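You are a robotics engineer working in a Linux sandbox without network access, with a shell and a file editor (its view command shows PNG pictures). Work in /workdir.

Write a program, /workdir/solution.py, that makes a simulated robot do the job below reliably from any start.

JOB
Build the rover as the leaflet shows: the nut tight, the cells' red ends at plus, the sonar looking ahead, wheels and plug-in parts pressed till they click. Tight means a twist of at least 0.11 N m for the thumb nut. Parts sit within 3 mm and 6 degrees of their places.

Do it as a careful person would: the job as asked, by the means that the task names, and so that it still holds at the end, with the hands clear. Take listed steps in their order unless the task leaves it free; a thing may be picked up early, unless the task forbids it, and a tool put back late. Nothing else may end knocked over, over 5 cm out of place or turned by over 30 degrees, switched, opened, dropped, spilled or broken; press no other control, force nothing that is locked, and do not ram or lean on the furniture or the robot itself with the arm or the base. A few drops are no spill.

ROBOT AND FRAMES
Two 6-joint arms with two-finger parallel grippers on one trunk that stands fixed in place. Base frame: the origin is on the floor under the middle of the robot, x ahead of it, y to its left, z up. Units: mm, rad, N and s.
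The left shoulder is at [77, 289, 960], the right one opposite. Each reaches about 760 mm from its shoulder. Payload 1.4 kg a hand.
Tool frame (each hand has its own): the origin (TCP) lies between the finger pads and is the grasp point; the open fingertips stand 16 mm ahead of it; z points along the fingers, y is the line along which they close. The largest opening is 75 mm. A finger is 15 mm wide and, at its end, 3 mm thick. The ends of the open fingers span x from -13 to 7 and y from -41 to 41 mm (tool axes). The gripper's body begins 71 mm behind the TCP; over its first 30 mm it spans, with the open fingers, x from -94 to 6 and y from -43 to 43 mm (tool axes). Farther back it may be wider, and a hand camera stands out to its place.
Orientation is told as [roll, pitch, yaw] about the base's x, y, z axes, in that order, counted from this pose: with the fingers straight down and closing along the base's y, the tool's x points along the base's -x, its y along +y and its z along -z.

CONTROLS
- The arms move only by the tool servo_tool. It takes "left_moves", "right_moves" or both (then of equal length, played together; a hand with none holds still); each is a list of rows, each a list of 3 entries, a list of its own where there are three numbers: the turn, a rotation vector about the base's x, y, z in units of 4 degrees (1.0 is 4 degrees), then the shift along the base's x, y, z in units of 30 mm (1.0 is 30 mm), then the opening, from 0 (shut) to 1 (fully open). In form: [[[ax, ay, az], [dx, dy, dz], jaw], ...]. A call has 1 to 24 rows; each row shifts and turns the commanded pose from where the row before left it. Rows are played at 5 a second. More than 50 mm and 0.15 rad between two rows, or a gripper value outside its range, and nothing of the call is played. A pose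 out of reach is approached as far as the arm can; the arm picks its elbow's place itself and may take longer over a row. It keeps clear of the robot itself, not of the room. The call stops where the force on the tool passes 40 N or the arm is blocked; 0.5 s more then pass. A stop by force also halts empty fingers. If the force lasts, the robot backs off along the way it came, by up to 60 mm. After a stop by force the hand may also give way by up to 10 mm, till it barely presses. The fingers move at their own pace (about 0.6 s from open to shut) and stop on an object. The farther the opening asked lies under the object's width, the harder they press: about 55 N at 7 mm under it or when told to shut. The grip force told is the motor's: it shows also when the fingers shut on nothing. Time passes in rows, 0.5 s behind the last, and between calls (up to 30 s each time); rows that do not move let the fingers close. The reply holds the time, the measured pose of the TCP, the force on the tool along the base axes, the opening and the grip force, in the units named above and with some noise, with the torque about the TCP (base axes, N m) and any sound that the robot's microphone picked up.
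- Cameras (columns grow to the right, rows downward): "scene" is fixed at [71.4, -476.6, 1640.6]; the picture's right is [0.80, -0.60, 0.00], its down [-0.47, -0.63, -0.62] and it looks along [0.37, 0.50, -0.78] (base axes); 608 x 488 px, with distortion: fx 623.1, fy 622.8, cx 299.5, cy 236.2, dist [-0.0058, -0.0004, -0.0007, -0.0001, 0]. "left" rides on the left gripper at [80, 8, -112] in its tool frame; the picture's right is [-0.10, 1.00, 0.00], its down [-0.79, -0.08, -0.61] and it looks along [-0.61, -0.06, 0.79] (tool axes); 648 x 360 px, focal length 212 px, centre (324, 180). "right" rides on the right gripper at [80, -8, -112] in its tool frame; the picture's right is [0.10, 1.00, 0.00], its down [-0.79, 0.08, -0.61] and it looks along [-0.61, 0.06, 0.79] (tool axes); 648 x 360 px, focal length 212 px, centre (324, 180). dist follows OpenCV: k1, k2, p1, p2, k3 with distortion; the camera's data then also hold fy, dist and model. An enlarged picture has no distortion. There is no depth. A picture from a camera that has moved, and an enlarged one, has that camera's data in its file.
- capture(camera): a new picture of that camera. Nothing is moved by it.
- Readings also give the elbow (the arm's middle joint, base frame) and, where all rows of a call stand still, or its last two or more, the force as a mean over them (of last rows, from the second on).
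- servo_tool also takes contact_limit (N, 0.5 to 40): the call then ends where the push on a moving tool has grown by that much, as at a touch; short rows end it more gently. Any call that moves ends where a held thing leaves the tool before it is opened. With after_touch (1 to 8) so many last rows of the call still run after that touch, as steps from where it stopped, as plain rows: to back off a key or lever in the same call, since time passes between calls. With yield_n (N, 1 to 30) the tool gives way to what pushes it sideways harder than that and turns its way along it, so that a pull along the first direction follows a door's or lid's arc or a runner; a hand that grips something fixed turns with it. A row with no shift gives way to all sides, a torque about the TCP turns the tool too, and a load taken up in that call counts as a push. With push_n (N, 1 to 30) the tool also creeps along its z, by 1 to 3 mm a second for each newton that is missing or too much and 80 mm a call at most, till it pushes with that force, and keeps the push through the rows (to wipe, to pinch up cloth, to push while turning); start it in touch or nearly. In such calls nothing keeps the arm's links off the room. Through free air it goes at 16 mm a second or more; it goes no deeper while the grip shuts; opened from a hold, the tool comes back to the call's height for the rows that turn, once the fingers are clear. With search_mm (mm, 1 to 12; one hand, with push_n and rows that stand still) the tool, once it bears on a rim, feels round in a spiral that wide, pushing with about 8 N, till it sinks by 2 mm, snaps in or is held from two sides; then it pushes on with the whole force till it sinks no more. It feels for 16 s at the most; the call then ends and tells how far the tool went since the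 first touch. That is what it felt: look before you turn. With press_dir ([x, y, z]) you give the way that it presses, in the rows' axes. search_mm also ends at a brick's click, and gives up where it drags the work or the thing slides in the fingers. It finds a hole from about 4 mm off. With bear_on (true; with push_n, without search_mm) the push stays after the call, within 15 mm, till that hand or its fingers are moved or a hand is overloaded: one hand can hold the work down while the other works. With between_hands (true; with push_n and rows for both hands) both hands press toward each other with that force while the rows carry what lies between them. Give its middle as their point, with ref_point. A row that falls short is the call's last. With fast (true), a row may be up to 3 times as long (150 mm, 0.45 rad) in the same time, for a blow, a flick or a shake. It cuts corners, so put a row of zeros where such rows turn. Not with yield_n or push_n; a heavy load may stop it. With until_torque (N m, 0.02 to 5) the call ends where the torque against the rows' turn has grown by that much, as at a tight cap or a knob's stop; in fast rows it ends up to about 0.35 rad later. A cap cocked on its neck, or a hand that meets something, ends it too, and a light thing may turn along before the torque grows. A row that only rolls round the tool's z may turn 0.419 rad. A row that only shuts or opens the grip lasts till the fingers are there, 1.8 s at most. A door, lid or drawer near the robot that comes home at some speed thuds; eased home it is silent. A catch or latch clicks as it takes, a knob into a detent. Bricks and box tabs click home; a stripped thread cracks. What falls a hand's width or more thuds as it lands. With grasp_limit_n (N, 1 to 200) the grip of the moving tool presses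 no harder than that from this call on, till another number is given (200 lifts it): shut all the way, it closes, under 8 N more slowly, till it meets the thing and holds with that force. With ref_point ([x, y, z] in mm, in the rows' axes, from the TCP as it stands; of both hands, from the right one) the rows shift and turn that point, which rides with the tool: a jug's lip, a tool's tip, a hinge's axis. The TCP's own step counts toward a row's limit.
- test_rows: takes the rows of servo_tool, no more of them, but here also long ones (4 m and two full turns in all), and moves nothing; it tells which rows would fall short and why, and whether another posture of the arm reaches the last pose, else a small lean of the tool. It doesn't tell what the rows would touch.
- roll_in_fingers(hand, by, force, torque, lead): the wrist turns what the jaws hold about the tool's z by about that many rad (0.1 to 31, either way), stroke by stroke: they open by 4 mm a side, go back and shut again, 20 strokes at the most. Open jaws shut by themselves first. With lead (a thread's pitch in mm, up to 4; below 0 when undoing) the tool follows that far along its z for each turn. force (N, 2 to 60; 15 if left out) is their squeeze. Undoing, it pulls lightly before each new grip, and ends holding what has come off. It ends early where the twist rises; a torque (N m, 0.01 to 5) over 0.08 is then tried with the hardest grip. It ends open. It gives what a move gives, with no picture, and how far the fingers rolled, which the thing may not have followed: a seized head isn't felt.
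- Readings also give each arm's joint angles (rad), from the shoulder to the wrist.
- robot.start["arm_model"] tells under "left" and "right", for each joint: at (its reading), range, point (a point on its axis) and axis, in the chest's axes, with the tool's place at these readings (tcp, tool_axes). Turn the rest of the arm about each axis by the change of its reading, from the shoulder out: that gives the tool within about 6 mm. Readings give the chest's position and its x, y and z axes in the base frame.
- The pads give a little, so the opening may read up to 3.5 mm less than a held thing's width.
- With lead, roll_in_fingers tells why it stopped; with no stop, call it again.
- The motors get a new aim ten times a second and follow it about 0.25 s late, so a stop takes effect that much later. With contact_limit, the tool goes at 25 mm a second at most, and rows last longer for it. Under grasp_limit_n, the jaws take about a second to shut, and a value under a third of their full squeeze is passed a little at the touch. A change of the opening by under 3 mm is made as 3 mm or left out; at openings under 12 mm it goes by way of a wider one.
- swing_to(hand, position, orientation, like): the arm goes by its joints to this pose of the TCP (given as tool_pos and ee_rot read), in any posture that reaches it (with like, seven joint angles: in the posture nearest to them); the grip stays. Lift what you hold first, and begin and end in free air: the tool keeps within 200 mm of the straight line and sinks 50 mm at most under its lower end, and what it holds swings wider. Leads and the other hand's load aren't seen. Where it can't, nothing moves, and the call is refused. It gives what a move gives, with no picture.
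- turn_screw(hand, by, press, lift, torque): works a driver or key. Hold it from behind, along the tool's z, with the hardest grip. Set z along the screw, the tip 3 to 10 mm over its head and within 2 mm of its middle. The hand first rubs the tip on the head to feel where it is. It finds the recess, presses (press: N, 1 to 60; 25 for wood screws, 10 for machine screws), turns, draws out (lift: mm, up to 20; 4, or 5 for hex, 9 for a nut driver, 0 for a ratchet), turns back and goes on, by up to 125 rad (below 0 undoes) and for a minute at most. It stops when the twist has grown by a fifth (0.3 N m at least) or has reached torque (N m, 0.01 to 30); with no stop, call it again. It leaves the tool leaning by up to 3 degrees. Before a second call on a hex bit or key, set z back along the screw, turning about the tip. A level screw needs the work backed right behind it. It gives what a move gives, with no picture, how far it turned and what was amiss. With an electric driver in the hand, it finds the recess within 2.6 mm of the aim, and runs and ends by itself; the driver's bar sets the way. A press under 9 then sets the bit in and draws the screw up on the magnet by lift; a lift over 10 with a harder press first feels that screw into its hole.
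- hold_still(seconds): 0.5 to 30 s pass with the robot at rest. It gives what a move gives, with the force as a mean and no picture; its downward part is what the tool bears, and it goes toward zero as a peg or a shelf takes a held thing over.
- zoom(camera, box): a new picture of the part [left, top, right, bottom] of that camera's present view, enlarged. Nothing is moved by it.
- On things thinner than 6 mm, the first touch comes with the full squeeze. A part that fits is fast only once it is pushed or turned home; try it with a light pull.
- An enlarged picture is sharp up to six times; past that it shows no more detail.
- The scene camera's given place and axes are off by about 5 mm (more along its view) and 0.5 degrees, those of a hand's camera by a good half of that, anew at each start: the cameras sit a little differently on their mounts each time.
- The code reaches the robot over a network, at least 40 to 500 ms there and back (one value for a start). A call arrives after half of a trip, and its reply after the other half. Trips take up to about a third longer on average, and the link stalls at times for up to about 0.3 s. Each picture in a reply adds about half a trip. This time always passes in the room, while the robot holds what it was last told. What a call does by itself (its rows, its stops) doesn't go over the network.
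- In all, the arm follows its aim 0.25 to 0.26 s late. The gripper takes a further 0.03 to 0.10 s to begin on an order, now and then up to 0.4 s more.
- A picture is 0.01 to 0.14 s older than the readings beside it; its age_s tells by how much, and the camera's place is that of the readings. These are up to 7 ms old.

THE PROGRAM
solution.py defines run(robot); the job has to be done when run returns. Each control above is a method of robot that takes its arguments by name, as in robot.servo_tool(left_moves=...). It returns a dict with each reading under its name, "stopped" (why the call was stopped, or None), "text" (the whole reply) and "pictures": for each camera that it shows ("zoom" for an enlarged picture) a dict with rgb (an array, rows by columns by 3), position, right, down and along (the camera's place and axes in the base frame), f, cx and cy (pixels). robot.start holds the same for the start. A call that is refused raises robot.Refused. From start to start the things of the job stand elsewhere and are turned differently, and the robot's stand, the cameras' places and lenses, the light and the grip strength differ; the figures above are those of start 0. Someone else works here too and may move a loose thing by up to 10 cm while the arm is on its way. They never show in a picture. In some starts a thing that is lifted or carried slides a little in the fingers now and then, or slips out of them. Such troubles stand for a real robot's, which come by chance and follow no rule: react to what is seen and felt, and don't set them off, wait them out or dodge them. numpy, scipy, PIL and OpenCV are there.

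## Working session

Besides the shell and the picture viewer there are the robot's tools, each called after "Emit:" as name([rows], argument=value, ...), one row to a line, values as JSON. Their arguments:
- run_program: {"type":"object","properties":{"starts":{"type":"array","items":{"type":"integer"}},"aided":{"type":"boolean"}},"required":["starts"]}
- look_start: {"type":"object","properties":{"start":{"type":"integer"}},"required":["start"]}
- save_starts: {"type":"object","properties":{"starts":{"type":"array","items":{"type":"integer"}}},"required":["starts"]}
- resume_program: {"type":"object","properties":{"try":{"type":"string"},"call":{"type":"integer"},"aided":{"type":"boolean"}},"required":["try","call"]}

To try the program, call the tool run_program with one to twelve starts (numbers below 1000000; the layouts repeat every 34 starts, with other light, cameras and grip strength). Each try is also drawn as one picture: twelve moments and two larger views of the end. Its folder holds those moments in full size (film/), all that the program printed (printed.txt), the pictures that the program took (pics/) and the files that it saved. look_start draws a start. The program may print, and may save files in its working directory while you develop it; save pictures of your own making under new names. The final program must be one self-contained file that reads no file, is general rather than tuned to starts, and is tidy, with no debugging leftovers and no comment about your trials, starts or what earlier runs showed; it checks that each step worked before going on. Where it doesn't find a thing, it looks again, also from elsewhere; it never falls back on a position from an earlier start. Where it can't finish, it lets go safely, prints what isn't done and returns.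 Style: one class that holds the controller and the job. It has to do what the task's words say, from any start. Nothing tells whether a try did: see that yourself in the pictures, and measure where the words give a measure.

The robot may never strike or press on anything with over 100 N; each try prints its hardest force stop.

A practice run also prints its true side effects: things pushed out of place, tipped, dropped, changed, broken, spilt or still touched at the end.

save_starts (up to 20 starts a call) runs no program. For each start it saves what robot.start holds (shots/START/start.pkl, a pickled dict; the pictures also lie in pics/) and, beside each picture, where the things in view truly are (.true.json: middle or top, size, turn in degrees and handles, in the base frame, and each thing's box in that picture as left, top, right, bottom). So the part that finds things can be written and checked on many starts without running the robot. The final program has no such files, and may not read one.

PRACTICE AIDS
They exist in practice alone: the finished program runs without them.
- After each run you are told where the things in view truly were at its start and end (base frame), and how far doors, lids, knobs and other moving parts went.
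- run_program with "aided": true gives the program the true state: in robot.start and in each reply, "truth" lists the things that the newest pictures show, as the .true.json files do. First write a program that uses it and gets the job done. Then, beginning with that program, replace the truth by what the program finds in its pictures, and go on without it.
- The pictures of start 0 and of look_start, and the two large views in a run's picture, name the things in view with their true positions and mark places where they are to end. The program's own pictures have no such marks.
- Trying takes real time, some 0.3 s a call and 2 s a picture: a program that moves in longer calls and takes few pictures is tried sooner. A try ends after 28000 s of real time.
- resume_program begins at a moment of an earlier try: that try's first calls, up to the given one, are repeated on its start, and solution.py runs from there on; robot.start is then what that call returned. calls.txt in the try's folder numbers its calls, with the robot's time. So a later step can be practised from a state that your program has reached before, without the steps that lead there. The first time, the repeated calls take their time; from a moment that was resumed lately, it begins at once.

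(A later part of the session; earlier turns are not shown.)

Emit:
run_program(starts=[114,115,116,117,118,119,120,121,122,123,124,125])

```text
start 114: the program ran to its end; ended at 2545 s after 1402 calls; force stops 0; side effects: none; picture: runs/076_start114/film.png
truly, at the start (base frame, mm): rover chassis middle [488.0, 56.0, 766.0], turned -95.0 degrees; gear motor middle [320.0, 127.0, 750.0], turned -94.0 degrees; gear motor middle [484.0, -53.0, 750.0], turned -102.0 degrees; motor clamp middle [377.0, 306.0, 746.0], turned -127.0 degrees; rover wheel middle [581.0, 329.0, 768.0], turned 159.0 degrees; round cell middle [527.0, 306.0, 755.0], turned -111.0 degrees; line sensor middle [426.0, -32.0, 747.0], turned -81.0 degrees; rover wheel middle [553.0, 254.0, 768.0], turned 159.0 degrees; round cell middle [490.0, 320.0, 755.0], turned -111.0 degrees; line sensor middle [348.0, -77.0, 747.0], turned 77.0 degrees; thumb nut middle [490.0, 162.0, 747.0], turned -65.0 degrees; rover controller middle [389.0, 160.0, 748.0], turned 30.0 degrees; radio module middle [546.0, -281.0, 748.0], turned -163.0 degrees; sonar module middle [495.0, -120.0, 750.0], turned 4.0 degrees; tail lamp middle [478.0, -266.0, 748.0], turned -121.0 degrees; small propeller middle [355.0, 645.0, 746.0], turned -86.0 degrees
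truly, at the end (base frame, mm): rover chassis middle [407.0, -165.0, 766.0], turned -89.0 degrees; gear motor middle [476.0, -128.0, 762.0], turned -88.0 degrees; gear motor middle [477.0, -199.0, 762.0], turned -116.0 degrees; motor clamp middle [477.0, -164.0, 774.0], turned -89.0 degrees; rover wheel middle [476.0, -104.0, 762.0], turned 1.0 degrees; round cell middle [426.0, -164.0, 761.0], turned -89.0 degrees; line sensor middle [301.0, -203.0, 765.0], turned 91.0 degrees; rover wheel middle [477.0, -223.0, 762.0], turned -179.0 degrees; round cell middle [384.0, -165.0, 762.0], turned -89.0 degrees; line sensor middle [300.0, -129.0, 765.0], turned 91.0 degrees; thumb nut middle [476.0, -164.0, 788.0], turned -118.0 degrees; rover controller middle [341.0, -146.0, 760.0], turned 91.0 degrees; radio module middle [342.0, -197.0, 760.0], turned -89.0 degrees; sonar module middle [296.0, -166.0, 766.0], turned -89.0 degrees; tail lamp middle [517.0, -163.0, 770.0], turned 59.0 degrees; small propeller middle [355.0, 645.0, 746.0], turned -86.0 degrees
The rover is built.

start 115: the program ran to its end; ended at 2402 s after 1234 calls; force stops 0; side effects: none; picture: runs/076_start115/film.png
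truly, at the start (base frame, mm): rover chassis middle [383.0, -10.0, 766.0], turned -90.0 degrees; gear motor middle [365.0, 206.0, 750.0], turned -78.0 degrees; gear motor middle [273.0, -162.0, 750.0], turned -106.0 degrees; motor clamp middle [306.0, 298.0, 746.0], turned -66.0 degrees; rover wheel middle [499.0, 259.0, 768.0], turned 179.0 degrees; round cell middle [456.0, 220.0, 755.0], turned -91.0 degrees; line sensor middle [353.0, -149.0, 747.0], turned -5.0 degrees; rover wheel middle [497.0, 179.0, 768.0], turned 179.0 degrees; round cell middle [416.0, 221.0, 755.0], turned -91.0 degrees; line sensor middle [503.0, -251.0, 747.0], turned -3.0 degrees; thumb nut middle [512.0, 105.0, 747.0], turned 53.0 degrees; rover controller middle [413.0, 81.0, 748.0], turned -90.0 degrees; radio module middle [215.0, -73.0, 748.0], turned -67.0 degrees; sonar module middle [405.0, -157.0, 750.0], turned 74.0 degrees; tail lamp middle [477.0, -151.0, 748.0], turned 95.0 degrees; small propeller middle [255.0, 595.0, 746.0], turned -86.0 degrees
truly, at the end (base frame, mm): rover chassis middle [365.0, -66.0, 766.0], turned -91.0 degrees; gear motor middle [435.0, -31.0, 762.0], turned -90.0 degrees; gear motor middle [434.0, -102.0, 762.0], turned -95.0 degrees; motor clamp middle [435.0, -66.0, 774.0], turned -91.0 degrees; rover wheel middle [436.0, -7.0, 762.0], turned -1.0 degrees; round cell middle [385.0, -66.0, 761.0], turned -91.0 degrees; line sensor middle [259.0, -27.0, 765.0], turned -1.0 degrees; rover wheel middle [434.0, -126.0, 762.0], turned 179.0 degrees; round cell middle [343.0, -65.0, 761.0], turned -90.0 degrees; line sensor middle [258.0, -101.0, 765.0], turned -1.0 degrees; thumb nut middle [435.0, -66.0, 788.0], turned 47.0 degrees; rover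 controller middle [300.0, -45.0, 760.0], turned -91.0 degrees; radio module middle [299.0, -96.0, 760.0], turned -91.0 degrees; sonar module middle [255.0, -64.0, 766.0], turned -91.0 degrees; tail lamp middle [476.0, -67.0, 770.0], turned -25.0 degrees; small propeller middle [255.0, 595.0, 746.0], turned -86.0 degrees
Setback (mount the motor clamp): the motor clamp is not where it was.
Setback (mount the radio): the radio could not be taken where it lay, and has been slid.
The rover is built.

start 116: the program ran to its end; ended at 2257 s after 1208 calls; force stops 0; side effects: none; picture: runs/076_start116/film.png
truly, at the start (base frame, mm): rover chassis middle [339.0, -85.0, 766.0], turned -100.0 degrees; gear motor middle [251.0, 81.0, 750.0], turned -108.0 degrees; gear motor middle [269.0, -230.0, 750.0], turned -59.0 degrees; motor clamp middle [308.0, 148.0, 746.0], turned 98.0 degrees; rover wheel middle [475.0, 264.0, 768.0], turned -177.0 degrees; round cell middle [435.0, 222.0, 755.0], turned -87.0 degrees; line sensor middle [462.0, 33.0, 747.0], turned 174.0 degrees; rover wheel middle [479.0, 184.0, 768.0], turned -177.0 degrees; round cell middle [395.0, 219.0, 755.0], turned -87.0 degrees; line sensor middle [414.0, 74.0, 747.0], turned -140.0 degrees; thumb nut middle [506.0, -28.0, 747.0], turned 163.0 degrees; rover controller middle [386.0, -197.0, 748.0], turned 6.0 degrees; radio module middle [320.0, -190.0, 748.0], turned -9.0 degrees; sonar module middle [631.0, -325.0, 750.0], turned 89.0 degrees; tail lamp middle [393.0, -295.0, 748.0], turned -36.0 degrees; small propeller middle [255.0, 545.0, 746.0], turned -86.0 degrees
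truly, at the end (base frame, mm): rover chassis middle [352.0, -117.0, 766.0], turned -90.0 degrees; gear motor middle [422.0, -82.0, 762.0], turned -93.0 degrees; gear motor middle [422.0, -153.0, 762.0], turned -90.0 degrees; motor clamp middle [422.0, -117.0, 774.0], turned 90.0 degrees; rover wheel middle [422.0, -177.0, 762.0], turned -180.0 degrees; round cell middle [372.0, -117.0, 761.0], turned -91.0 degrees; line sensor middle [246.0, -153.0, 765.0], turned 90.0 degrees; rover wheel middle [422.0, -57.0, 762.0], turned 0.0 degrees; round cell middle [330.0, -116.0, 761.0], turned -90.0 degrees; line sensor middle [246.0, -79.0, 765.0], turned 90.0 degrees; thumb nut middle [422.0, -117.0, 788.0], turned 169.0 degrees; rover controller middle [287.0, -96.0, 760.0], turned 90.0 degrees; sonar module middle [242.0, -116.0, 766.0], turned -90.0 degrees; tail lamp middle [463.0, -117.0, 770.0], turned -1.0 degrees; small propeller middle [255.0, 545.0, 746.0], turned -86.0 degrees; small propeller middle [307.0, 545.0, 746.0], turned -89.0 degrees
The rover is built.

start 117: the program ran to its end; ended at 2075 s after 1142 calls; force stops 0; side effects: none; picture: runs/076_start117/film.png
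truly, at the start (base frame, mm): rover chassis middle [388.0, 70.0, 766.0], turned -87.0 degrees; gear motor middle [388.0, 178.0, 750.0], turned -85.0 degrees; gear motor middle [266.0, -80.0, 750.0], turned -87.0 degrees; motor clamp middle [226.0, 107.0, 746.0], turned 89.0 degrees; rover wheel middle [481.0, 393.0, 768.0], turned 167.0 degrees; round cell middle [431.0, 363.0, 755.0], turned -103.0 degrees; line sensor middle [458.0, -145.0, 747.0], turned -11.0 degrees; rover wheel middle [463.0, 315.0, 768.0], turned 167.0 degrees; round cell middle [392.0, 372.0, 755.0], turned -103.0 degrees; line sensor middle [335.0, -159.0, 747.0], turned -159.0 degrees; thumb nut middle [400.0, 238.0, 747.0], turned -129.0 degrees; rover controller middle [218.0, 21.0, 748.0], turned 59.0 degrees; radio module middle [518.0, -220.0, 748.0], turned -120.0 degrees; sonar module middle [404.0, -86.0, 750.0], turned 88.0 degrees; tail lamp middle [268.0, -164.0, 748.0], turned -161.0 degrees; wheel rest middle [438.0, 362.0, 747.0], turned -103.0 degrees
truly, at the end (base frame, mm): rover chassis middle [380.0, 82.0, 766.0], turned -91.0 degrees; gear motor middle [450.0, 116.0, 762.0], turned 54.0 degrees; gear motor middle [449.0, 45.0, 762.0], turned -91.0 degrees; motor clamp middle [449.0, 82.0, 774.0], turned 89.0 degrees; rover wheel middle [449.0, 21.0, 762.0], turned -1.0 degrees; round cell middle [400.0, 81.0, 761.0], turned -90.0 degrees; line sensor middle [274.0, 120.0, 765.0], turned -90.0 degrees; rover wheel middle [450.0, 141.0, 762.0], turned -1.0 degrees; round cell middle [358.0, 82.0, 761.0], turned -91.0 degrees; line sensor middle [273.0, 46.0, 765.0], turned 179.0 degrees; thumb nut middle [450.0, 81.0, 788.0], turned -146.0 degrees; rover controller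 middle [315.0, 102.0, 760.0], turned -91.0 degrees; radio module middle [314.0, 51.0, 760.0], turned -91.0 degrees; sonar module middle [270.0, 83.0, 766.0], turned -91.0 degrees; tail lamp middle [491.0, 80.0, 770.0], turned -21.0 degrees; small propeller middle [255.0, 695.0, 746.0], turned -86.0 degrees
Setback (mount the motor clamp): the motor clamp could not be taken where it lay, and has been slid.
The rover is built.

start 118: the program ran to its end; ended at 458 s after 326 calls; force stops 0; side effects: none; picture: runs/076_start118/film.png
truly, at the start (base frame, mm): rover chassis middle [364.0, -132.0, 766.0], turned -80.0 degrees; gear motor middle [237.0, -1.0, 750.0], turned -93.0 degrees; gear motor middle [362.0, -313.0, 750.0], turned -87.0 degrees; motor clamp middle [286.0, 83.0, 746.0], turned 98.0 degrees; rover wheel middle [481.0, 173.0, 768.0], turned 167.0 degrees; round cell middle [431.0, 143.0, 755.0], turned -103.0 degrees; line sensor middle [425.0, -234.0, 747.0], turned -99.0 degrees; rover wheel middle [463.0, 95.0, 768.0], turned 167.0 degrees; round cell middle [392.0, 152.0, 755.0], turned -103.0 degrees; line sensor middle [325.0, -371.0, 747.0], turned -3.0 degrees; thumb nut middle [492.0, -12.0, 747.0], turned 155.0 degrees; rover controller middle [395.0, 9.0, 748.0], turned -58.0 degrees; radio module middle [376.0, -395.0, 748.0], turned 128.0 degrees; sonar module middle [277.0, -327.0, 750.0], turned 4.0 degrees; tail lamp middle [518.0, -449.0, 748.0], turned -78.0 degrees; small propeller middle [307.0, 495.0, 746.0], turned -89.0 degrees
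truly, at the end (base frame, mm): rover chassis middle [310.0, -99.0, 766.0], turned -81.0 degrees; gear motor middle [374.0, -53.0, 762.0], turned -79.0 degrees; gear motor middle [385.0, -123.0, 762.0], turned -87.0 degrees; motor clamp middle [379.0, -88.0, 774.0], turned 99.0 degrees; rover wheel middle [481.0, 173.0, 768.0], turned 167.0 degrees; round cell middle [431.0, 143.0, 755.0], turned -103.0 degrees; line sensor middle [315.0, -20.0, 747.0], turned -92.0 degrees; rover wheel middle [463.0, 95.0, 768.0], turned 167.0 degrees; round cell middle [392.0, 152.0, 755.0], turned -103.0 degrees; line sensor middle [325.0, -371.0, 747.0], turned -3.0 degrees; thumb nut middle [379.0, -88.0, 793.0], turned -94.0 degrees; rover controller middle [395.0, 9.0, 748.0], turned -58.0 degrees; radio module middle [376.0, -395.0, 748.0], turned 128.0 degrees; sonar module middle [277.0, -327.0, 750.0], turned 4.0 degrees; tail lamp middle [518.0, -449.0, 748.0], turned -78.0 degrees; small propeller middle [255.0, 495.0, 746.0], turned -86.0 degrees
Setback (bring the chassis within reach): the chassis is not where it was.
Setback (tighten the thumb nut): there is no room to turn the nut.
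Setback (tighten the thumb nut): there is no room to turn the nut.
Setback (tighten the thumb nut): there is no room to turn the nut.
Setback (tighten the thumb nut): there is no room to turn the nut.
Setback (tighten the thumb nut): there is no room to turn the nut.
Setback (tighten the thumb nut): there is no room to turn the nut.
Setback (tighten the thumb nut): there is no room to turn the nut.
Not done: tighten the thumb nut, and what follows that in the leaflet.

start 119: the program ran to its end; ended at 2298 s after 1408 calls; force stops 0; side effects: none; picture: runs/076_start119/film.png
truly, at the start (base frame, mm): rover chassis middle [389.0, -5.0, 766.0], turned -94.0 degrees; gear motor middle [238.0, 166.0, 750.0], turned -107.0 degrees; gear motor middle [317.0, -109.0, 750.0], turned -52.0 degrees; motor clamp middle [360.0, 105.0, 746.0], turned 113.0 degrees; rover wheel middle [437.0, 274.0, 768.0], turned 173.0 degrees; round cell middle [390.0, 240.0, 755.0], turned -97.0 degrees; line sensor middle [369.0, -162.0, 747.0], turned 102.0 degrees; rover wheel middle [427.0, 195.0, 768.0], turned 173.0 degrees; round cell middle [350.0, 245.0, 755.0], turned -97.0 degrees; line sensor middle [365.0, -216.0, 747.0], turned -61.0 degrees; thumb nut middle [503.0, 136.0, 747.0], turned 68.0 degrees; rover controller middle [224.0, 16.0, 748.0], turned -170.0 degrees; radio module middle [337.0, -278.0, 748.0], turned -31.0 degrees; sonar module middle [309.0, -202.0, 750.0], turned 49.0 degrees; tail lamp middle [505.0, -323.0, 748.0], turned -2.0 degrees; small propeller middle [307.0, 595.0, 746.0], turned -89.0 degrees
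truly, at the end (base frame, mm): rover chassis middle [371.0, -163.0, 766.0], turned -86.0 degrees; gear motor middle [438.0, -123.0, 762.0], turned -78.0 degrees; gear motor middle [442.0, -194.0, 762.0], turned -87.0 degrees; motor clamp middle [440.0, -158.0, 774.0], turned 94.0 degrees; rover wheel middle [437.0, -99.0, 762.0], turned 4.0 degrees; round cell middle [390.0, -161.0, 762.0], turned -86.0 degrees; line sensor middle [262.0, -133.0, 765.0], turned 94.0 degrees; rover wheel middle [444.0, -218.0, 762.0], turned -176.0 degrees; round cell middle [349.0, -164.0, 761.0], turned -86.0 degrees; line sensor middle [267.0, -207.0, 765.0], turned 3.0 degrees; thumb nut middle [440.0, -158.0, 788.0], turned 52.0 degrees; rover controller middle [304.0, -147.0, 760.0], turned -86.0 degrees; radio module middle [308.0, -198.0, 760.0], turned 94.0 degrees; sonar module middle [261.0, -170.0, 766.0], turned -86.0 degrees; tail lamp middle [481.0, -155.0, 770.0], turned -15.0 degrees; small propeller middle [255.0, 595.0, 746.0], turned -86.0 degrees
Setback (mount the gear motor): stopped in row 6 (left hand): the held thing left the tool; the commanded pose is now the measured one.
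Setback (mount the gear motor): the gear motor slipped out of the fingers.
Setback (mount the gear motor): stopped in row 8 (right hand): the held thing left the tool; the commanded pose is now the measured one.
Setback (mount the gear motor): the gear motor slipped out of the fingers.
The rover is built.

start 120: the program ran to its end; ended at 2026 s after 1186 calls; force stops 0; side effects: none; picture: runs/076_start120/film.png
truly, at the start (base frame, mm): rover chassis middle [343.0, -136.0, 766.0], turned -83.0 degrees; gear motor middle [242.0, 41.0, 750.0], turned -86.0 degrees; gear motor middle [419.0, -314.0, 750.0], turned -125.0 degrees; motor clamp middle [379.0, 298.0, 746.0], turned -160.0 degrees; rover wheel middle [485.0, 143.0, 768.0], turned 172.0 degrees; round cell middle [438.0, 109.0, 755.0], turned -98.0 degrees; line sensor middle [358.0, -38.0, 747.0], turned 131.0 degrees; rover wheel middle [474.0, 63.0, 768.0], turned 172.0 degrees; round cell middle [399.0, 115.0, 755.0], turned -98.0 degrees; line sensor middle [519.0, -360.0, 747.0], turned -119.0 degrees; thumb nut middle [514.0, -81.0, 747.0], turned -61.0 degrees; rover controller middle [353.0, -400.0, 748.0], turned -63.0 degrees; radio module middle [233.0, -445.0, 748.0], turned -146.0 degrees; sonar module middle [464.0, -484.0, 750.0], turned 35.0 degrees; tail lamp middle [312.0, -231.0, 748.0], turned -164.0 degrees; small propeller middle [307.0, 495.0, 746.0], turned -89.0 degrees
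truly, at the end (base frame, mm): rover chassis middle [353.0, -129.0, 766.0], turned -89.0 degrees; gear motor middle [422.0, -92.0, 762.0], turned -68.0 degrees; gear motor middle [423.0, -164.0, 762.0], turned -90.0 degrees; motor clamp middle [422.0, -128.0, 774.0], turned 91.0 degrees; rover wheel middle [423.0, -188.0, 762.0], turned -179.0 degrees; round cell middle [372.0, -128.0, 761.0], turned -89.0 degrees; line sensor middle [247.0, -167.0, 765.0], turned 1.0 degrees; rover wheel middle [422.0, -68.0, 762.0], turned 1.0 degrees; round cell middle [330.0, -129.0, 761.0], turned -89.0 degrees; line sensor middle [246.0, -93.0, 765.0], turned -90.0 degrees; thumb nut middle [422.0, -128.0, 788.0], turned -157.0 degrees; rover controller middle [287.0, -109.0, 760.0], turned 91.0 degrees; radio module middle [288.0, -160.0, 760.0], turned -89.0 degrees; sonar module middle [242.0, -130.0, 766.0], turned -89.0 degrees; tail lamp middle [463.0, -127.0, 770.0], turned -27.0 degrees; small propeller middle [255.0, 495.0, 746.0], turned -86.0 degrees
The rover is built.

start 121: the program ran to its end; ended at 2580 s after 1311 calls; force stops 0; side effects: none; picture: runs/076_start121/film.png
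truly, at the start (base frame, mm): rover chassis middle [388.0, 87.0, 766.0], turned -90.0 degrees; gear motor middle [273.0, 291.0, 750.0], turned -115.0 degrees; gear motor middle [231.0, 32.0, 750.0], turned -77.0 degrees; motor clamp middle [285.0, 421.0, 746.0], turned -3.0 degrees; rover wheel middle [484.0, 386.0, 768.0], turned 178.0 degrees; round cell middle [440.0, 348.0, 755.0], turned -92.0 degrees; line sensor middle [304.0, 205.0, 747.0], turned -54.0 degrees; rover wheel middle [481.0, 306.0, 768.0], turned 178.0 degrees; round cell middle [400.0, 349.0, 755.0], turned -92.0 degrees; line sensor middle [315.0, -267.0, 747.0], turned 58.0 degrees; thumb nut middle [463.0, 215.0, 747.0], turned 23.0 degrees; rover controller middle [582.0, -172.0, 748.0], turned -127.0 degrees; radio module middle [334.0, -1.0, 748.0], turned 174.0 degrees; sonar module middle [414.0, -3.0, 750.0], turned -98.0 degrees; tail lamp middle [281.0, -34.0, 748.0], turned -70.0 degrees; wheel rest middle [447.0, 348.0, 747.0], turned -92.0 degrees
truly, at the end (base frame, mm): rover chassis middle [376.0, 94.0, 766.0], turned -90.0 degrees; gear motor middle [446.0, 59.0, 762.0], turned 89.0 degrees; gear motor middle [446.0, 130.0, 762.0], turned 90.0 degrees; motor clamp middle [446.0, 94.0, 774.0], turned -90.0 degrees; rover wheel middle [446.0, 35.0, 762.0], turned -179.0 degrees; round cell middle [396.0, 94.0, 761.0], turned -89.0 degrees; line sensor middle [270.0, 130.0, 765.0], turned 90.0 degrees; rover wheel middle [446.0, 154.0, 762.0], turned 1.0 degrees; round cell middle [354.0, 94.0, 761.0], turned -89.0 degrees; line sensor middle [270.0, 56.0, 765.0], turned -90.0 degrees; thumb nut middle [446.0, 94.0, 788.0], turned -9.0 degrees; rover controller middle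 [311.0, 113.0, 760.0], turned -89.0 degrees; radio module middle [311.0, 62.0, 760.0], turned 90.0 degrees; sonar module middle [266.0, 93.0, 766.0], turned -90.0 degrees; tail lamp middle [487.0, 95.0, 770.0], turned 15.0 degrees; small propeller middle [307.0, 695.0, 746.0], turned -89.0 degrees
Setback (mount the motor clamp): stopped in row 17 (left hand): the held thing left the tool; the commanded pose is now the measured one.
Setback (mount the motor clamp): the motor clamp slipped out of the fingers.
Setback (mount the motor clamp): the motor clamp is not where it was.
Setback (mount the motor clamp): the motor clamp is not where it was.
Setback (mount the line sensor): the line sensor was missed by the fingers.
The rover is built.

start 122: the program ran to its end; ended at 3556 s after 1828 calls; force stops 1, the hardest at 40 N; side effects: none; picture: runs/076_start122/film.png
truly, at the start (base frame, mm): rover chassis middle [495.0, 9.0, 766.0], turned -96.0 degrees; gear motor middle [406.0, 124.0, 750.0], turned -112.0 degrees; gear motor middle [487.0, -147.0, 750.0], turned -98.0 degrees; motor clamp middle [394.0, 296.0, 746.0], turned 133.0 degrees; rover wheel middle [583.0, 283.0, 768.0], turned -177.0 degrees; round cell middle [543.0, 241.0, 755.0], turned -87.0 degrees; line sensor middle [559.0, -360.0, 747.0], turned 139.0 degrees; rover wheel middle [587.0, 203.0, 768.0], turned -177.0 degrees; round cell middle [503.0, 239.0, 755.0], turned -87.0 degrees; line sensor middle [537.0, -165.0, 747.0], turned -144.0 degrees; thumb nut middle [567.0, 132.0, 747.0], turned -84.0 degrees; rover controller middle [388.0, -126.0, 748.0], turned 162.0 degrees; radio module middle [444.0, -109.0, 748.0], turned -166.0 degrees; sonar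 module middle [396.0, -205.0, 750.0], turned -24.0 degrees; tail lamp middle [410.0, -287.0, 748.0], turned 136.0 degrees; small propeller middle [355.0, 595.0, 746.0], turned -86.0 degrees
truly, at the end (base frame, mm): rover chassis middle [410.0, -178.0, 766.0], turned 1.0 degrees; gear motor middle [373.0, -110.0, 762.0], turned 2.0 degrees; gear motor middle [444.0, -108.0, 762.0], turned -24.0 degrees; motor clamp middle [409.0, -109.0, 774.0], turned 1.0 degrees; rover wheel middle [468.0, -108.0, 762.0], turned -89.0 degrees; round cell middle [411.0, -201.0, 761.0], turned 1.0 degrees; line sensor middle [449.0, -284.0, 765.0], turned 90.0 degrees; rover wheel middle [348.0, -110.0, 762.0], turned 92.0 degrees; round cell middle [410.0, -159.0, 761.0], turned 1.0 degrees; line sensor middle [375.0, -286.0, 765.0], turned 91.0 degrees; thumb nut middle [409.0, -109.0, 788.0], turned -93.0 degrees; rover controller middle [391.0, -244.0, 760.0], turned 1.0 degrees; radio module middle [442.0, -243.0, 760.0], turned 1.0 degrees; sonar module middle [412.0, -289.0, 766.0], turned 1.0 degrees; tail lamp middle [408.0, -68.0, 770.0], turned -133.0 degrees; small propeller middle [355.0, 595.0, 746.0], turned -86.0 degrees
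Setback (press the wheels home): stopped in row 18 (left hand): the arm was blocked; the commanded pose is now the measured one.
Setback (press the wheels home): a wheel is not pressed home.
Setback (mount the sonar): stopped in row 4 (right hand): the force on the tool passed its limit at 40 N (the readings are from after the stop); the commanded pose is now the measured one.
Setback (press the sonar home): the sonar needs a harder push.
Setback (press the sonar home): the sonar does not go home.
Setback (mount the sonar): the sonar cannot be taken as it was seen to lie.
Setback (press the sonar home): the sonar needs a harder push.
Setback (press the sonar home): the sonar does not go home.
Setback (mount the sonar): the sonar cannot be taken as it was seen to lie.
Setback (press the sonar home): the sonar needs a harder push.
Setback (press the sonar home): the sonar does not go home.
Setback (mount the sonar): the sonar cannot be taken as it was seen to lie.
Setback (press the sonar home): the sonar needs a harder push.
Not done: press the sonar home, and what follows that in the leaflet.

start 123: the program ran to its end; ended at 2201 s after 1307 calls; force stops 0; side effects: none; picture: runs/076_start123/film.png
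truly, at the start (base frame, mm): rover chassis middle [459.0, -4.0, 766.0], turned -111.0 degrees; gear motor middle [363.0, 150.0, 750.0], turned -113.0 degrees; gear motor middle [443.0, -205.0, 750.0], turned -88.0 degrees; motor clamp middle [388.0, 274.0, 746.0], turned -68.0 degrees; rover wheel middle [582.0, 292.0, 768.0], turned -170.0 degrees; round cell middle [547.0, 245.0, 755.0], turned -80.0 degrees; line sensor middle [503.0, -141.0, 747.0], turned 143.0 degrees; rover wheel middle [595.0, 213.0, 768.0], turned -170.0 degrees; round cell middle [508.0, 239.0, 755.0], turned -80.0 degrees; line sensor middle [695.0, -335.0, 747.0], turned -29.0 degrees; thumb nut middle [576.0, 129.0, 747.0], turned -177.0 degrees; rover controller middle [382.0, -141.0, 748.0], turned -142.0 degrees; radio module middle [474.0, -358.0, 748.0], turned 83.0 degrees; sonar module middle [362.0, -267.0, 750.0], turned -49.0 degrees; tail lamp middle [445.0, -307.0, 748.0], turned -52.0 degrees; small propeller middle [355.0, 595.0, 746.0], turned -86.0 degrees
truly, at the end (base frame, mm): rover chassis middle [405.0, -158.0, 766.0], turned -92.0 degrees; gear motor middle [475.0, -125.0, 762.0], turned -76.0 degrees; gear motor middle [473.0, -196.0, 762.0], turned -92.0 degrees; motor clamp middle [474.0, -160.0, 774.0], turned 88.0 degrees; rover wheel middle [472.0, -220.0, 762.0], turned 179.0 degrees; round cell middle [424.0, -158.0, 761.0], turned -92.0 degrees; line sensor middle [299.0, -117.0, 765.0], turned 178.0 degrees; rover wheel middle [476.0, -100.0, 762.0], turned -2.0 degrees; round cell middle [382.0, -157.0, 761.0], turned -92.0 degrees; line sensor middle [297.0, -191.0, 765.0], turned -92.0 degrees; thumb nut middle [474.0, -160.0, 788.0], turned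 83.0 degrees; rover controller middle [340.0, -136.0, 760.0], turned -92.0 degrees; radio module middle [338.0, -187.0, 760.0], turned 88.0 degrees; sonar module middle [294.0, -154.0, 766.0], turned -92.0 degrees; tail lamp middle [515.0, -161.0, 770.0], turned 16.0 degrees; small propeller middle [355.0, 595.0, 746.0], turned -86.0 degrees
Setback (bring the chassis within reach): the chassis is not where it was.
Setback (mount the sonar): the sonar is not where it was.
The rover is built.

start 124: the program ran to its end; ended at 2070 s after 1238 calls; force stops 0; side effects: none; picture: runs/076_start124/film.png
truly, at the start (base frame, mm): rover chassis middle [392.0, -53.0, 766.0], turned -91.0 degrees; gear motor middle [340.0, 52.0, 750.0], turned -100.0 degrees; gear motor middle [326.0, -165.0, 750.0], turned -108.0 degrees; motor clamp middle [324.0, 246.0, 746.0], turned 63.0 degrees; rover wheel middle [473.0, 241.0, 768.0], turned -167.0 degrees; round cell middle [442.0, 193.0, 755.0], turned -77.0 degrees; line sensor middle [468.0, -286.0, 747.0], turned 141.0 degrees; rover wheel middle [491.0, 163.0, 768.0], turned -167.0 degrees; round cell middle [403.0, 184.0, 755.0], turned -77.0 degrees; line sensor middle [273.0, -185.0, 747.0], turned 165.0 degrees; thumb nut middle [557.0, 7.0, 747.0], turned -156.0 degrees; rover controller middle [421.0, -142.0, 748.0], turned -173.0 degrees; radio module middle [598.0, -263.0, 748.0], turned -164.0 degrees; sonar module middle [515.0, -177.0, 750.0], turned -133.0 degrees; tail lamp middle [333.0, -324.0, 748.0], turned -99.0 degrees; wheel rest middle [448.0, 194.0, 747.0], turned -77.0 degrees
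truly, at the end (base frame, mm): rover chassis middle [374.0, -75.0, 766.0], turned -88.0 degrees; gear motor middle [444.0, -108.0, 762.0], turned -59.0 degrees; gear motor middle [442.0, -37.0, 762.0], turned 92.0 degrees; motor clamp middle [444.0, -73.0, 774.0], turned -88.0 degrees; rover wheel middle [441.0, -13.0, 762.0], turned 2.0 degrees; round cell middle [393.0, -75.0, 761.0], turned -88.0 degrees; line sensor middle [266.0, -42.0, 765.0], turned -88.0 degrees; rover wheel middle [445.0, -133.0, 762.0], turned -178.0 degrees; round cell middle [351.0, -76.0, 762.0], turned -88.0 degrees; line sensor middle [269.0, -115.0, 765.0], turned 2.0 degrees; thumb nut middle [443.0, -73.0, 788.0], turned 96.0 degrees; rover controller middle [308.0, -57.0, 760.0], turned -88.0 degrees; radio module middle [309.0, -108.0, 760.0], turned -88.0 degrees; sonar module middle [263.0, -79.0, 766.0], turned -88.0 degrees; tail lamp middle [484.0, -72.0, 770.0], turned -163.0 degrees; small propeller middle [305.0, 545.0, 746.0], turned -86.0 degrees
Setback (bring the chassis within reach): the chassis is not where it was.
Setback (tighten the thumb nut): there is no room to turn the nut.
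Setback (tighten the thumb nut): there is no room to turn the nut.
The rover is built.

start 125: the program ran to its end; ended at 2781 s after 1499 calls; force stops 0; side effects: none; picture: runs/076_start125/film.png
truly, at the start (base frame, mm): rover chassis middle [470.0, 80.0, 766.0], turned -98.0 degrees; gear motor middle [374.0, 208.0, 750.0], turned -91.0 degrees; gear motor middle [440.0, -99.0, 750.0], turned -61.0 degrees; motor clamp middle [358.0, 318.0, 746.0], turned 56.0 degrees; rover wheel middle [558.0, 327.0, 768.0], turned 158.0 degrees; round cell middle [504.0, 306.0, 755.0], turned -112.0 degrees; line sensor middle [630.0, 126.0, 747.0], turned -79.0 degrees; rover wheel middle [527.0, 253.0, 768.0], turned 158.0 degrees; round cell middle [467.0, 321.0, 755.0], turned -112.0 degrees; line sensor middle [458.0, -224.0, 747.0], turned -9.0 degrees; thumb nut middle [609.0, 177.0, 747.0], turned -121.0 degrees; rover controller middle [504.0, -133.0, 748.0], turned 10.0 degrees; radio module middle [554.0, -25.0, 748.0], turned -27.0 degrees; sonar module middle [406.0, -176.0, 750.0], turned -53.0 degrees; tail lamp middle [621.0, -174.0, 748.0], turned 81.0 degrees; small propeller middle [355.0, 645.0, 746.0], turned -86.0 degrees
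truly, at the end (base frame, mm): rover chassis middle [408.0, -179.0, 766.0], turned -90.0 degrees; gear motor middle [478.0, -143.0, 762.0], turned -101.0 degrees; gear motor middle [478.0, -214.0, 762.0], turned -89.0 degrees; motor clamp middle [478.0, -179.0, 774.0], turned 90.0 degrees; rover wheel middle [479.0, -119.0, 762.0], turned -1.0 degrees; round cell middle [428.0, -179.0, 761.0], turned -91.0 degrees; line sensor middle [302.0, -215.0, 765.0], turned -91.0 degrees; rover wheel middle [478.0, -238.0, 762.0], turned -180.0 degrees; round cell middle [386.0, -179.0, 761.0], turned -90.0 degrees; line sensor middle [302.0, -141.0, 765.0], turned -91.0 degrees; thumb nut middle [478.0, -179.0, 788.0], turned 144.0 degrees; rover controller middle [343.0, -158.0, 760.0], turned 90.0 degrees; radio module middle [343.0, -209.0, 760.0], turned -90.0 degrees; sonar module middle [298.0, -178.0, 766.0], turned -90.0 degrees; tail lamp middle [519.0, -179.0, 770.0], turned 15.0 degrees; small propeller middle [355.0, 645.0, 746.0], turned -86.0 degrees
Setback (mount the sonar): the sonar is not where it was.
Setback (mount the sonar): the sonar is not where it was.
The rover is built.
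```

```bash
cd /workdir; cat runs/076_start118/log.txt | cut -c1-200 | grep -v ' trim ' | tail -90; ls runs/076_start118 | head -80
```

```text
 252.5 miss [-0.2 -1.3 -1.  -0.7 -0.2  0.3]
 255.3 load gear motor 0.59 700 [ 0.1 -0.   0.  -0.1  0.1  0.1]
 255.3 miss [ 0.  -1.3 -1.3 -0.6 -0.3  0.3]
 258.2 load gear motor 0.59 700 [ 0.1 -0.   0.  -0.   0.2  0.1]
 258.2 miss [ 0.2 -0.4 -1.2 -0.3 -0.5  0.3]
 264.4 load gear motor 0.58 685 [ 0.1 -0.   0.  -0.1  0.1  0.1]
 264.4 miss [ 0.3 -0.2 -5.4 -0.9 -0.8 -0.2]
 264.4 force [-0.4 -1.3  6.3] [321.68 -93.82]
 273.2 inspect gear motor 0.68 700 [ 0.3 -0.1 -0.3 -0.5 -0.1  0. ] loose [ 0.4 -0.1 -0.1] d 188
CK 210 273 mount the gear motor
 273.2 plan gear motor right SEAT [0. 0.] 20.0
 283.0 part gear motor 0.50 700 [ 1.1  0.2  0.6  0.2 -0.1 -0.1]
 289.0 part gear motor 0.53 700 [ 1.1 -1.1  0.4 -0.1 -0.2 -0. ]
 293.9 grip 20.0 19.2 [-1.7  0.  -1.5  0.  -0.2 -0. ]
 293.9 load gear motor 0.43 700 [ 0.9 -0.   0.6  0.3  0.1 -0.1]
 296.8 load gear motor 0.51 700 [-0. -0.  0. -0. -0. -0.]
 301.8 load gear motor 0.55 700 [ 0.1  0.1  0.  -0.  -0.1  0.1]
 301.8 miss [-3.4 -6.  16.7 -0.7 -0.1  0.2]
 304.4 load gear motor 0.56 700 [ 0.1  0.  -0.   0.5 -0.1 -0.1]
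 304.4 miss [-2.  -0.3  0.9 -0.6 -0.1  0.1]
 307.2 load gear motor 0.55 700 [ 0.   0.1 -0.   0.3 -0.2 -0.1]
 307.2 miss [-0.1  0.8  0.4 -0.1 -0.7  0.4]
 313.4 load gear motor 0.53 677 [ 0.1  0.1  0.   0.  -0.   0. ]
 313.4 miss [-0.1  0.2 -5.7 -0.9 -0.5  0.2]
 313.4 force [-1.7 -0.9  3.4] [321.5  -95.44]
 322.0 inspect gear motor 0.70 700 [-0.7 -0.2  0.5  0.6  0.6 -0.3] loose [-1.2 -0.2  1.4] d 188
CK 239 322 mount the motor clamp
 322.0 plan motor clamp right SEAT [0. 0.] 27.0
 331.7 part motor clamp 0.96 379 [ 1.4 -0.1 -2.4 -0.1 -0.   0. ]
 336.9 part motor clamp 0.95 381 [-0.7  0.4 -0.3 -0.1  0.2  0. ]
 340.9 grip 27.0 26.3 [-1.1  0.   1.6 -0.  -0.2  0. ]
 340.9 load motor clamp 0.87 380 [-0.9  0.1 -0.7 -0.1 -0.3  0.1]
 343.3 load motor clamp 0.91 381 [ 0.  -0.  -0.   0.2  0.1  0.1]
 347.4 load motor clamp 0.85 381 [-0.  -0.1 -0.1  0.3 -0.2  0. ]
 347.4 miss [ 1.9  1.  19.8  0.3 -0.3 -0.6]
 349.3 load motor clamp 0.85 381 [-0.  -0.1 -0.1  0.4 -0.2  0. ]
 349.3 miss [ 1.2  0.3  3.3 -0.1 -0.  -0. ]
 351.4 load motor clamp 0.85 381 [-0.  -0.1 -0.1  0.4 -0.2  0.1]
 351.4 miss [ 1.  -0.7 -0.8 -0.5 -0.1  0.2]
 353.5 load motor clamp 0.85 381 [-0.  -0.2 -0.1  0.3 -0.2  0. ]
 353.5 miss [-0.1 -0.5 -1.2 -0.6  0.2  0.2]
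 358.9 load motor clamp 0.80 360 [-0.1 -0.2 -0.   0.1 -0.2  0.1]
 358.9 miss [  0.1   0.4 -15.7  -4.1  -0.4  -0. ]
 358.9 force [ 0.  -1.   0.7] [312.45 -96.45]
 367.0 inspect motor clamp 0.97 355 [ 0.4  0.1 -0.1  0.4  0.3  0.1] loose [0.5 0.2 0. ] d 191
CK 270 367 mount the thumb nut
 367.0 plan thumb nut right SEAT [0. 0.] 19.6
 376.6 part thumb nut 0.73 163 [3.2 0.5 1.6 0.2 0.4 4.6]
 381.6 part thumb nut 0.62 179 [ 0.5 -0.6  0.5  0.  -0.2 -0.3]
 384.2 grip 19.6 18.7 [-0.1  0.  -0.2 -0.   0.1  0. ]
 384.2 load thumb nut 0.51 180 [-0.1  0.1 -0.  -0.7  0.7  0.1]
 386.9 load thumb nut 0.49 180 [-0.1 -0.  -0.  -0.2 -0.4  0.2]
 393.4 load thumb nut 0.60 171 [-0.   0.1  0.1 -0.1 -0.1  0. ]
 393.4 miss [-0.5 -3.7 15.6 -0.4  0.1 -0.3]
 395.5 load thumb nut 0.65 171 [-0.   0.   0.1 -0.1 -0.2  0. ]
 395.5 miss [-0.5 -2.6  2.9 -0.2  0.1 -0. ]
 397.7 load thumb nut 0.59 172 [ 0.   0.   0.1 -0.4  0.1  0. ]
 397.7 miss [-1.5  1.6  2.1  0.3  0.4 -0. ]
 400.1 load thumb nut 0.67 171 [-0.   0.1  0.1 -0.  -0.1  0.1]
 400.1 miss [ 0.2 -0.1  0.5  0.3 -0.3 -0.1]
 405.8 load thumb nut 0.70 178 [-0.   0.   0.1 -0.1 -0.4  0. ]
 405.8 miss [-0.2  0.5 -7.5 -0.7 -0.   0.1]
 405.8 force [-2.4 -1.   1.9] [311.69 -97.69]
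 411.2 inspect thumb nut 0.95 176 [-0.4  0.5  2.9  0.2  0.6 -0.2] loose [-0.6  0.8  2.2] d 191
CK 298 411 tighten the thumb nut
 411.2 setback there is no room to turn the nut
 411.2 recover
CK 302 418 tighten the thumb nut
 417.5 setback there is no room to turn the nut
 417.5 recover
CK 306 423 bring the chassis within reach
 423.2 station [311.33 -97.18] -81.00588317548855 []
CK 306 423 tighten the thumb nut
 423.2 setback there is no room to turn the nut
 423.2 recover
CK 310 430 tighten the thumb nut
 429.9 setback there is no room to turn the nut
 429.9 recover
CK 314 436 bring the chassis within reach
 435.5 station [311.27 -98.19] -81.05281952365168 []
CK 314 436 tighten the thumb nut
 435.5 setback there is no room to turn the nut
 435.5 recover
CK 318 442 tighten the thumb nut
 442.2 setback there is no room to turn the nut
 442.2 recover
CK 322 448 bring the chassis within reach
 447.6 station [310.54 -98.48] -81.03500272656667 []
CK 322 448 tighten the thumb nut
 447.6 setback there is no room to turn the nut
calls.txt
ck_0_0.0.pkl
ck_137_158.2.pkl
ck_169_206.2.pkl
ck_210_273.2.pkl
ck_239_322.0.pkl
ck_270_367.0.pkl
ck_298_411.2.pkl
ck_302_417.5.pkl
ck_306_423.2.pkl
ck_310_429.9.pkl
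ck_314_435.5.pkl
ck_318_442.2.pkl
ck_322_447.6.pkl
ck_94_112.9.pkl
film
film.png
log.txt
m0008.8_see_chassis.pkl
m0200.2_see_chassis.pkl
m0206.2_see_chassis.pkl
m0213.3_see_part.pkl
m0283.0_see_part.pkl
m0289.0_see_part.pkl
map.png
pics
printed.txt
solution.py
trace.pkl
v0081_cell_0.79.jpg
v0081_cell_0.80.jpg
v0081_controller_0.87.jpg
v0081_gear_motor_0.17.jpg
v0081_gear_motor_0.64.jpg
v0081_line_sensor_0.76.jpg
v0081_line_sensor_0.89.jpg
v0081_motor_clamp_0.96.jpg
v0081_radio_0.88.jpg
v0081_tail_lamp_0.95.jpg
v0081_thumb_nut_0.94.jpg
v0081_wheel_0.35.jpg
v0081_wheel_0.44.jpg
v0081_wheel_0.75.jpg
v0081_wheel_0.77.jpg
v0094_line_sensor_0.88.jpg
v0094_sonar_0.30.jpg
v0094_sonar_0.36.jpg
v0094_sonar_0.78.jpg
v0108_sonar_0.86.jpg
v0112_gear_motor_0.60.jpg
v0112_motor_clamp_0.92.jpg
v0112_sonar_0.86.jpg
v0139_gear_motor_0.24.jpg
v0144_gear_motor_0.58.jpg
v0158_gear_motor_0.30.jpg
v0158_gear_motor_0.52.jpg
v0166_part.jpg
v0175_part.jpg
v0196_part.jpg
v0213_part.jpg
v0221_part.jpg
v0224_load.jpg
v0227_load.jpg
v0273_inspect.jpg
v0283_part.jpg
v0289_part.jpg
v0293_load.jpg
v0296_load.jpg
v0301_load.jpg
v0307_load.jpg
v0313_load.jpg
v0322_inspect.jpg
v0331_part.jpg
v0336_part.jpg
v0367_inspect.jpg
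v0376_part.jpg
v0381_part.jpg
v0384_load.jpg
v0386_load.jpg
v0411_inspect.jpg
```

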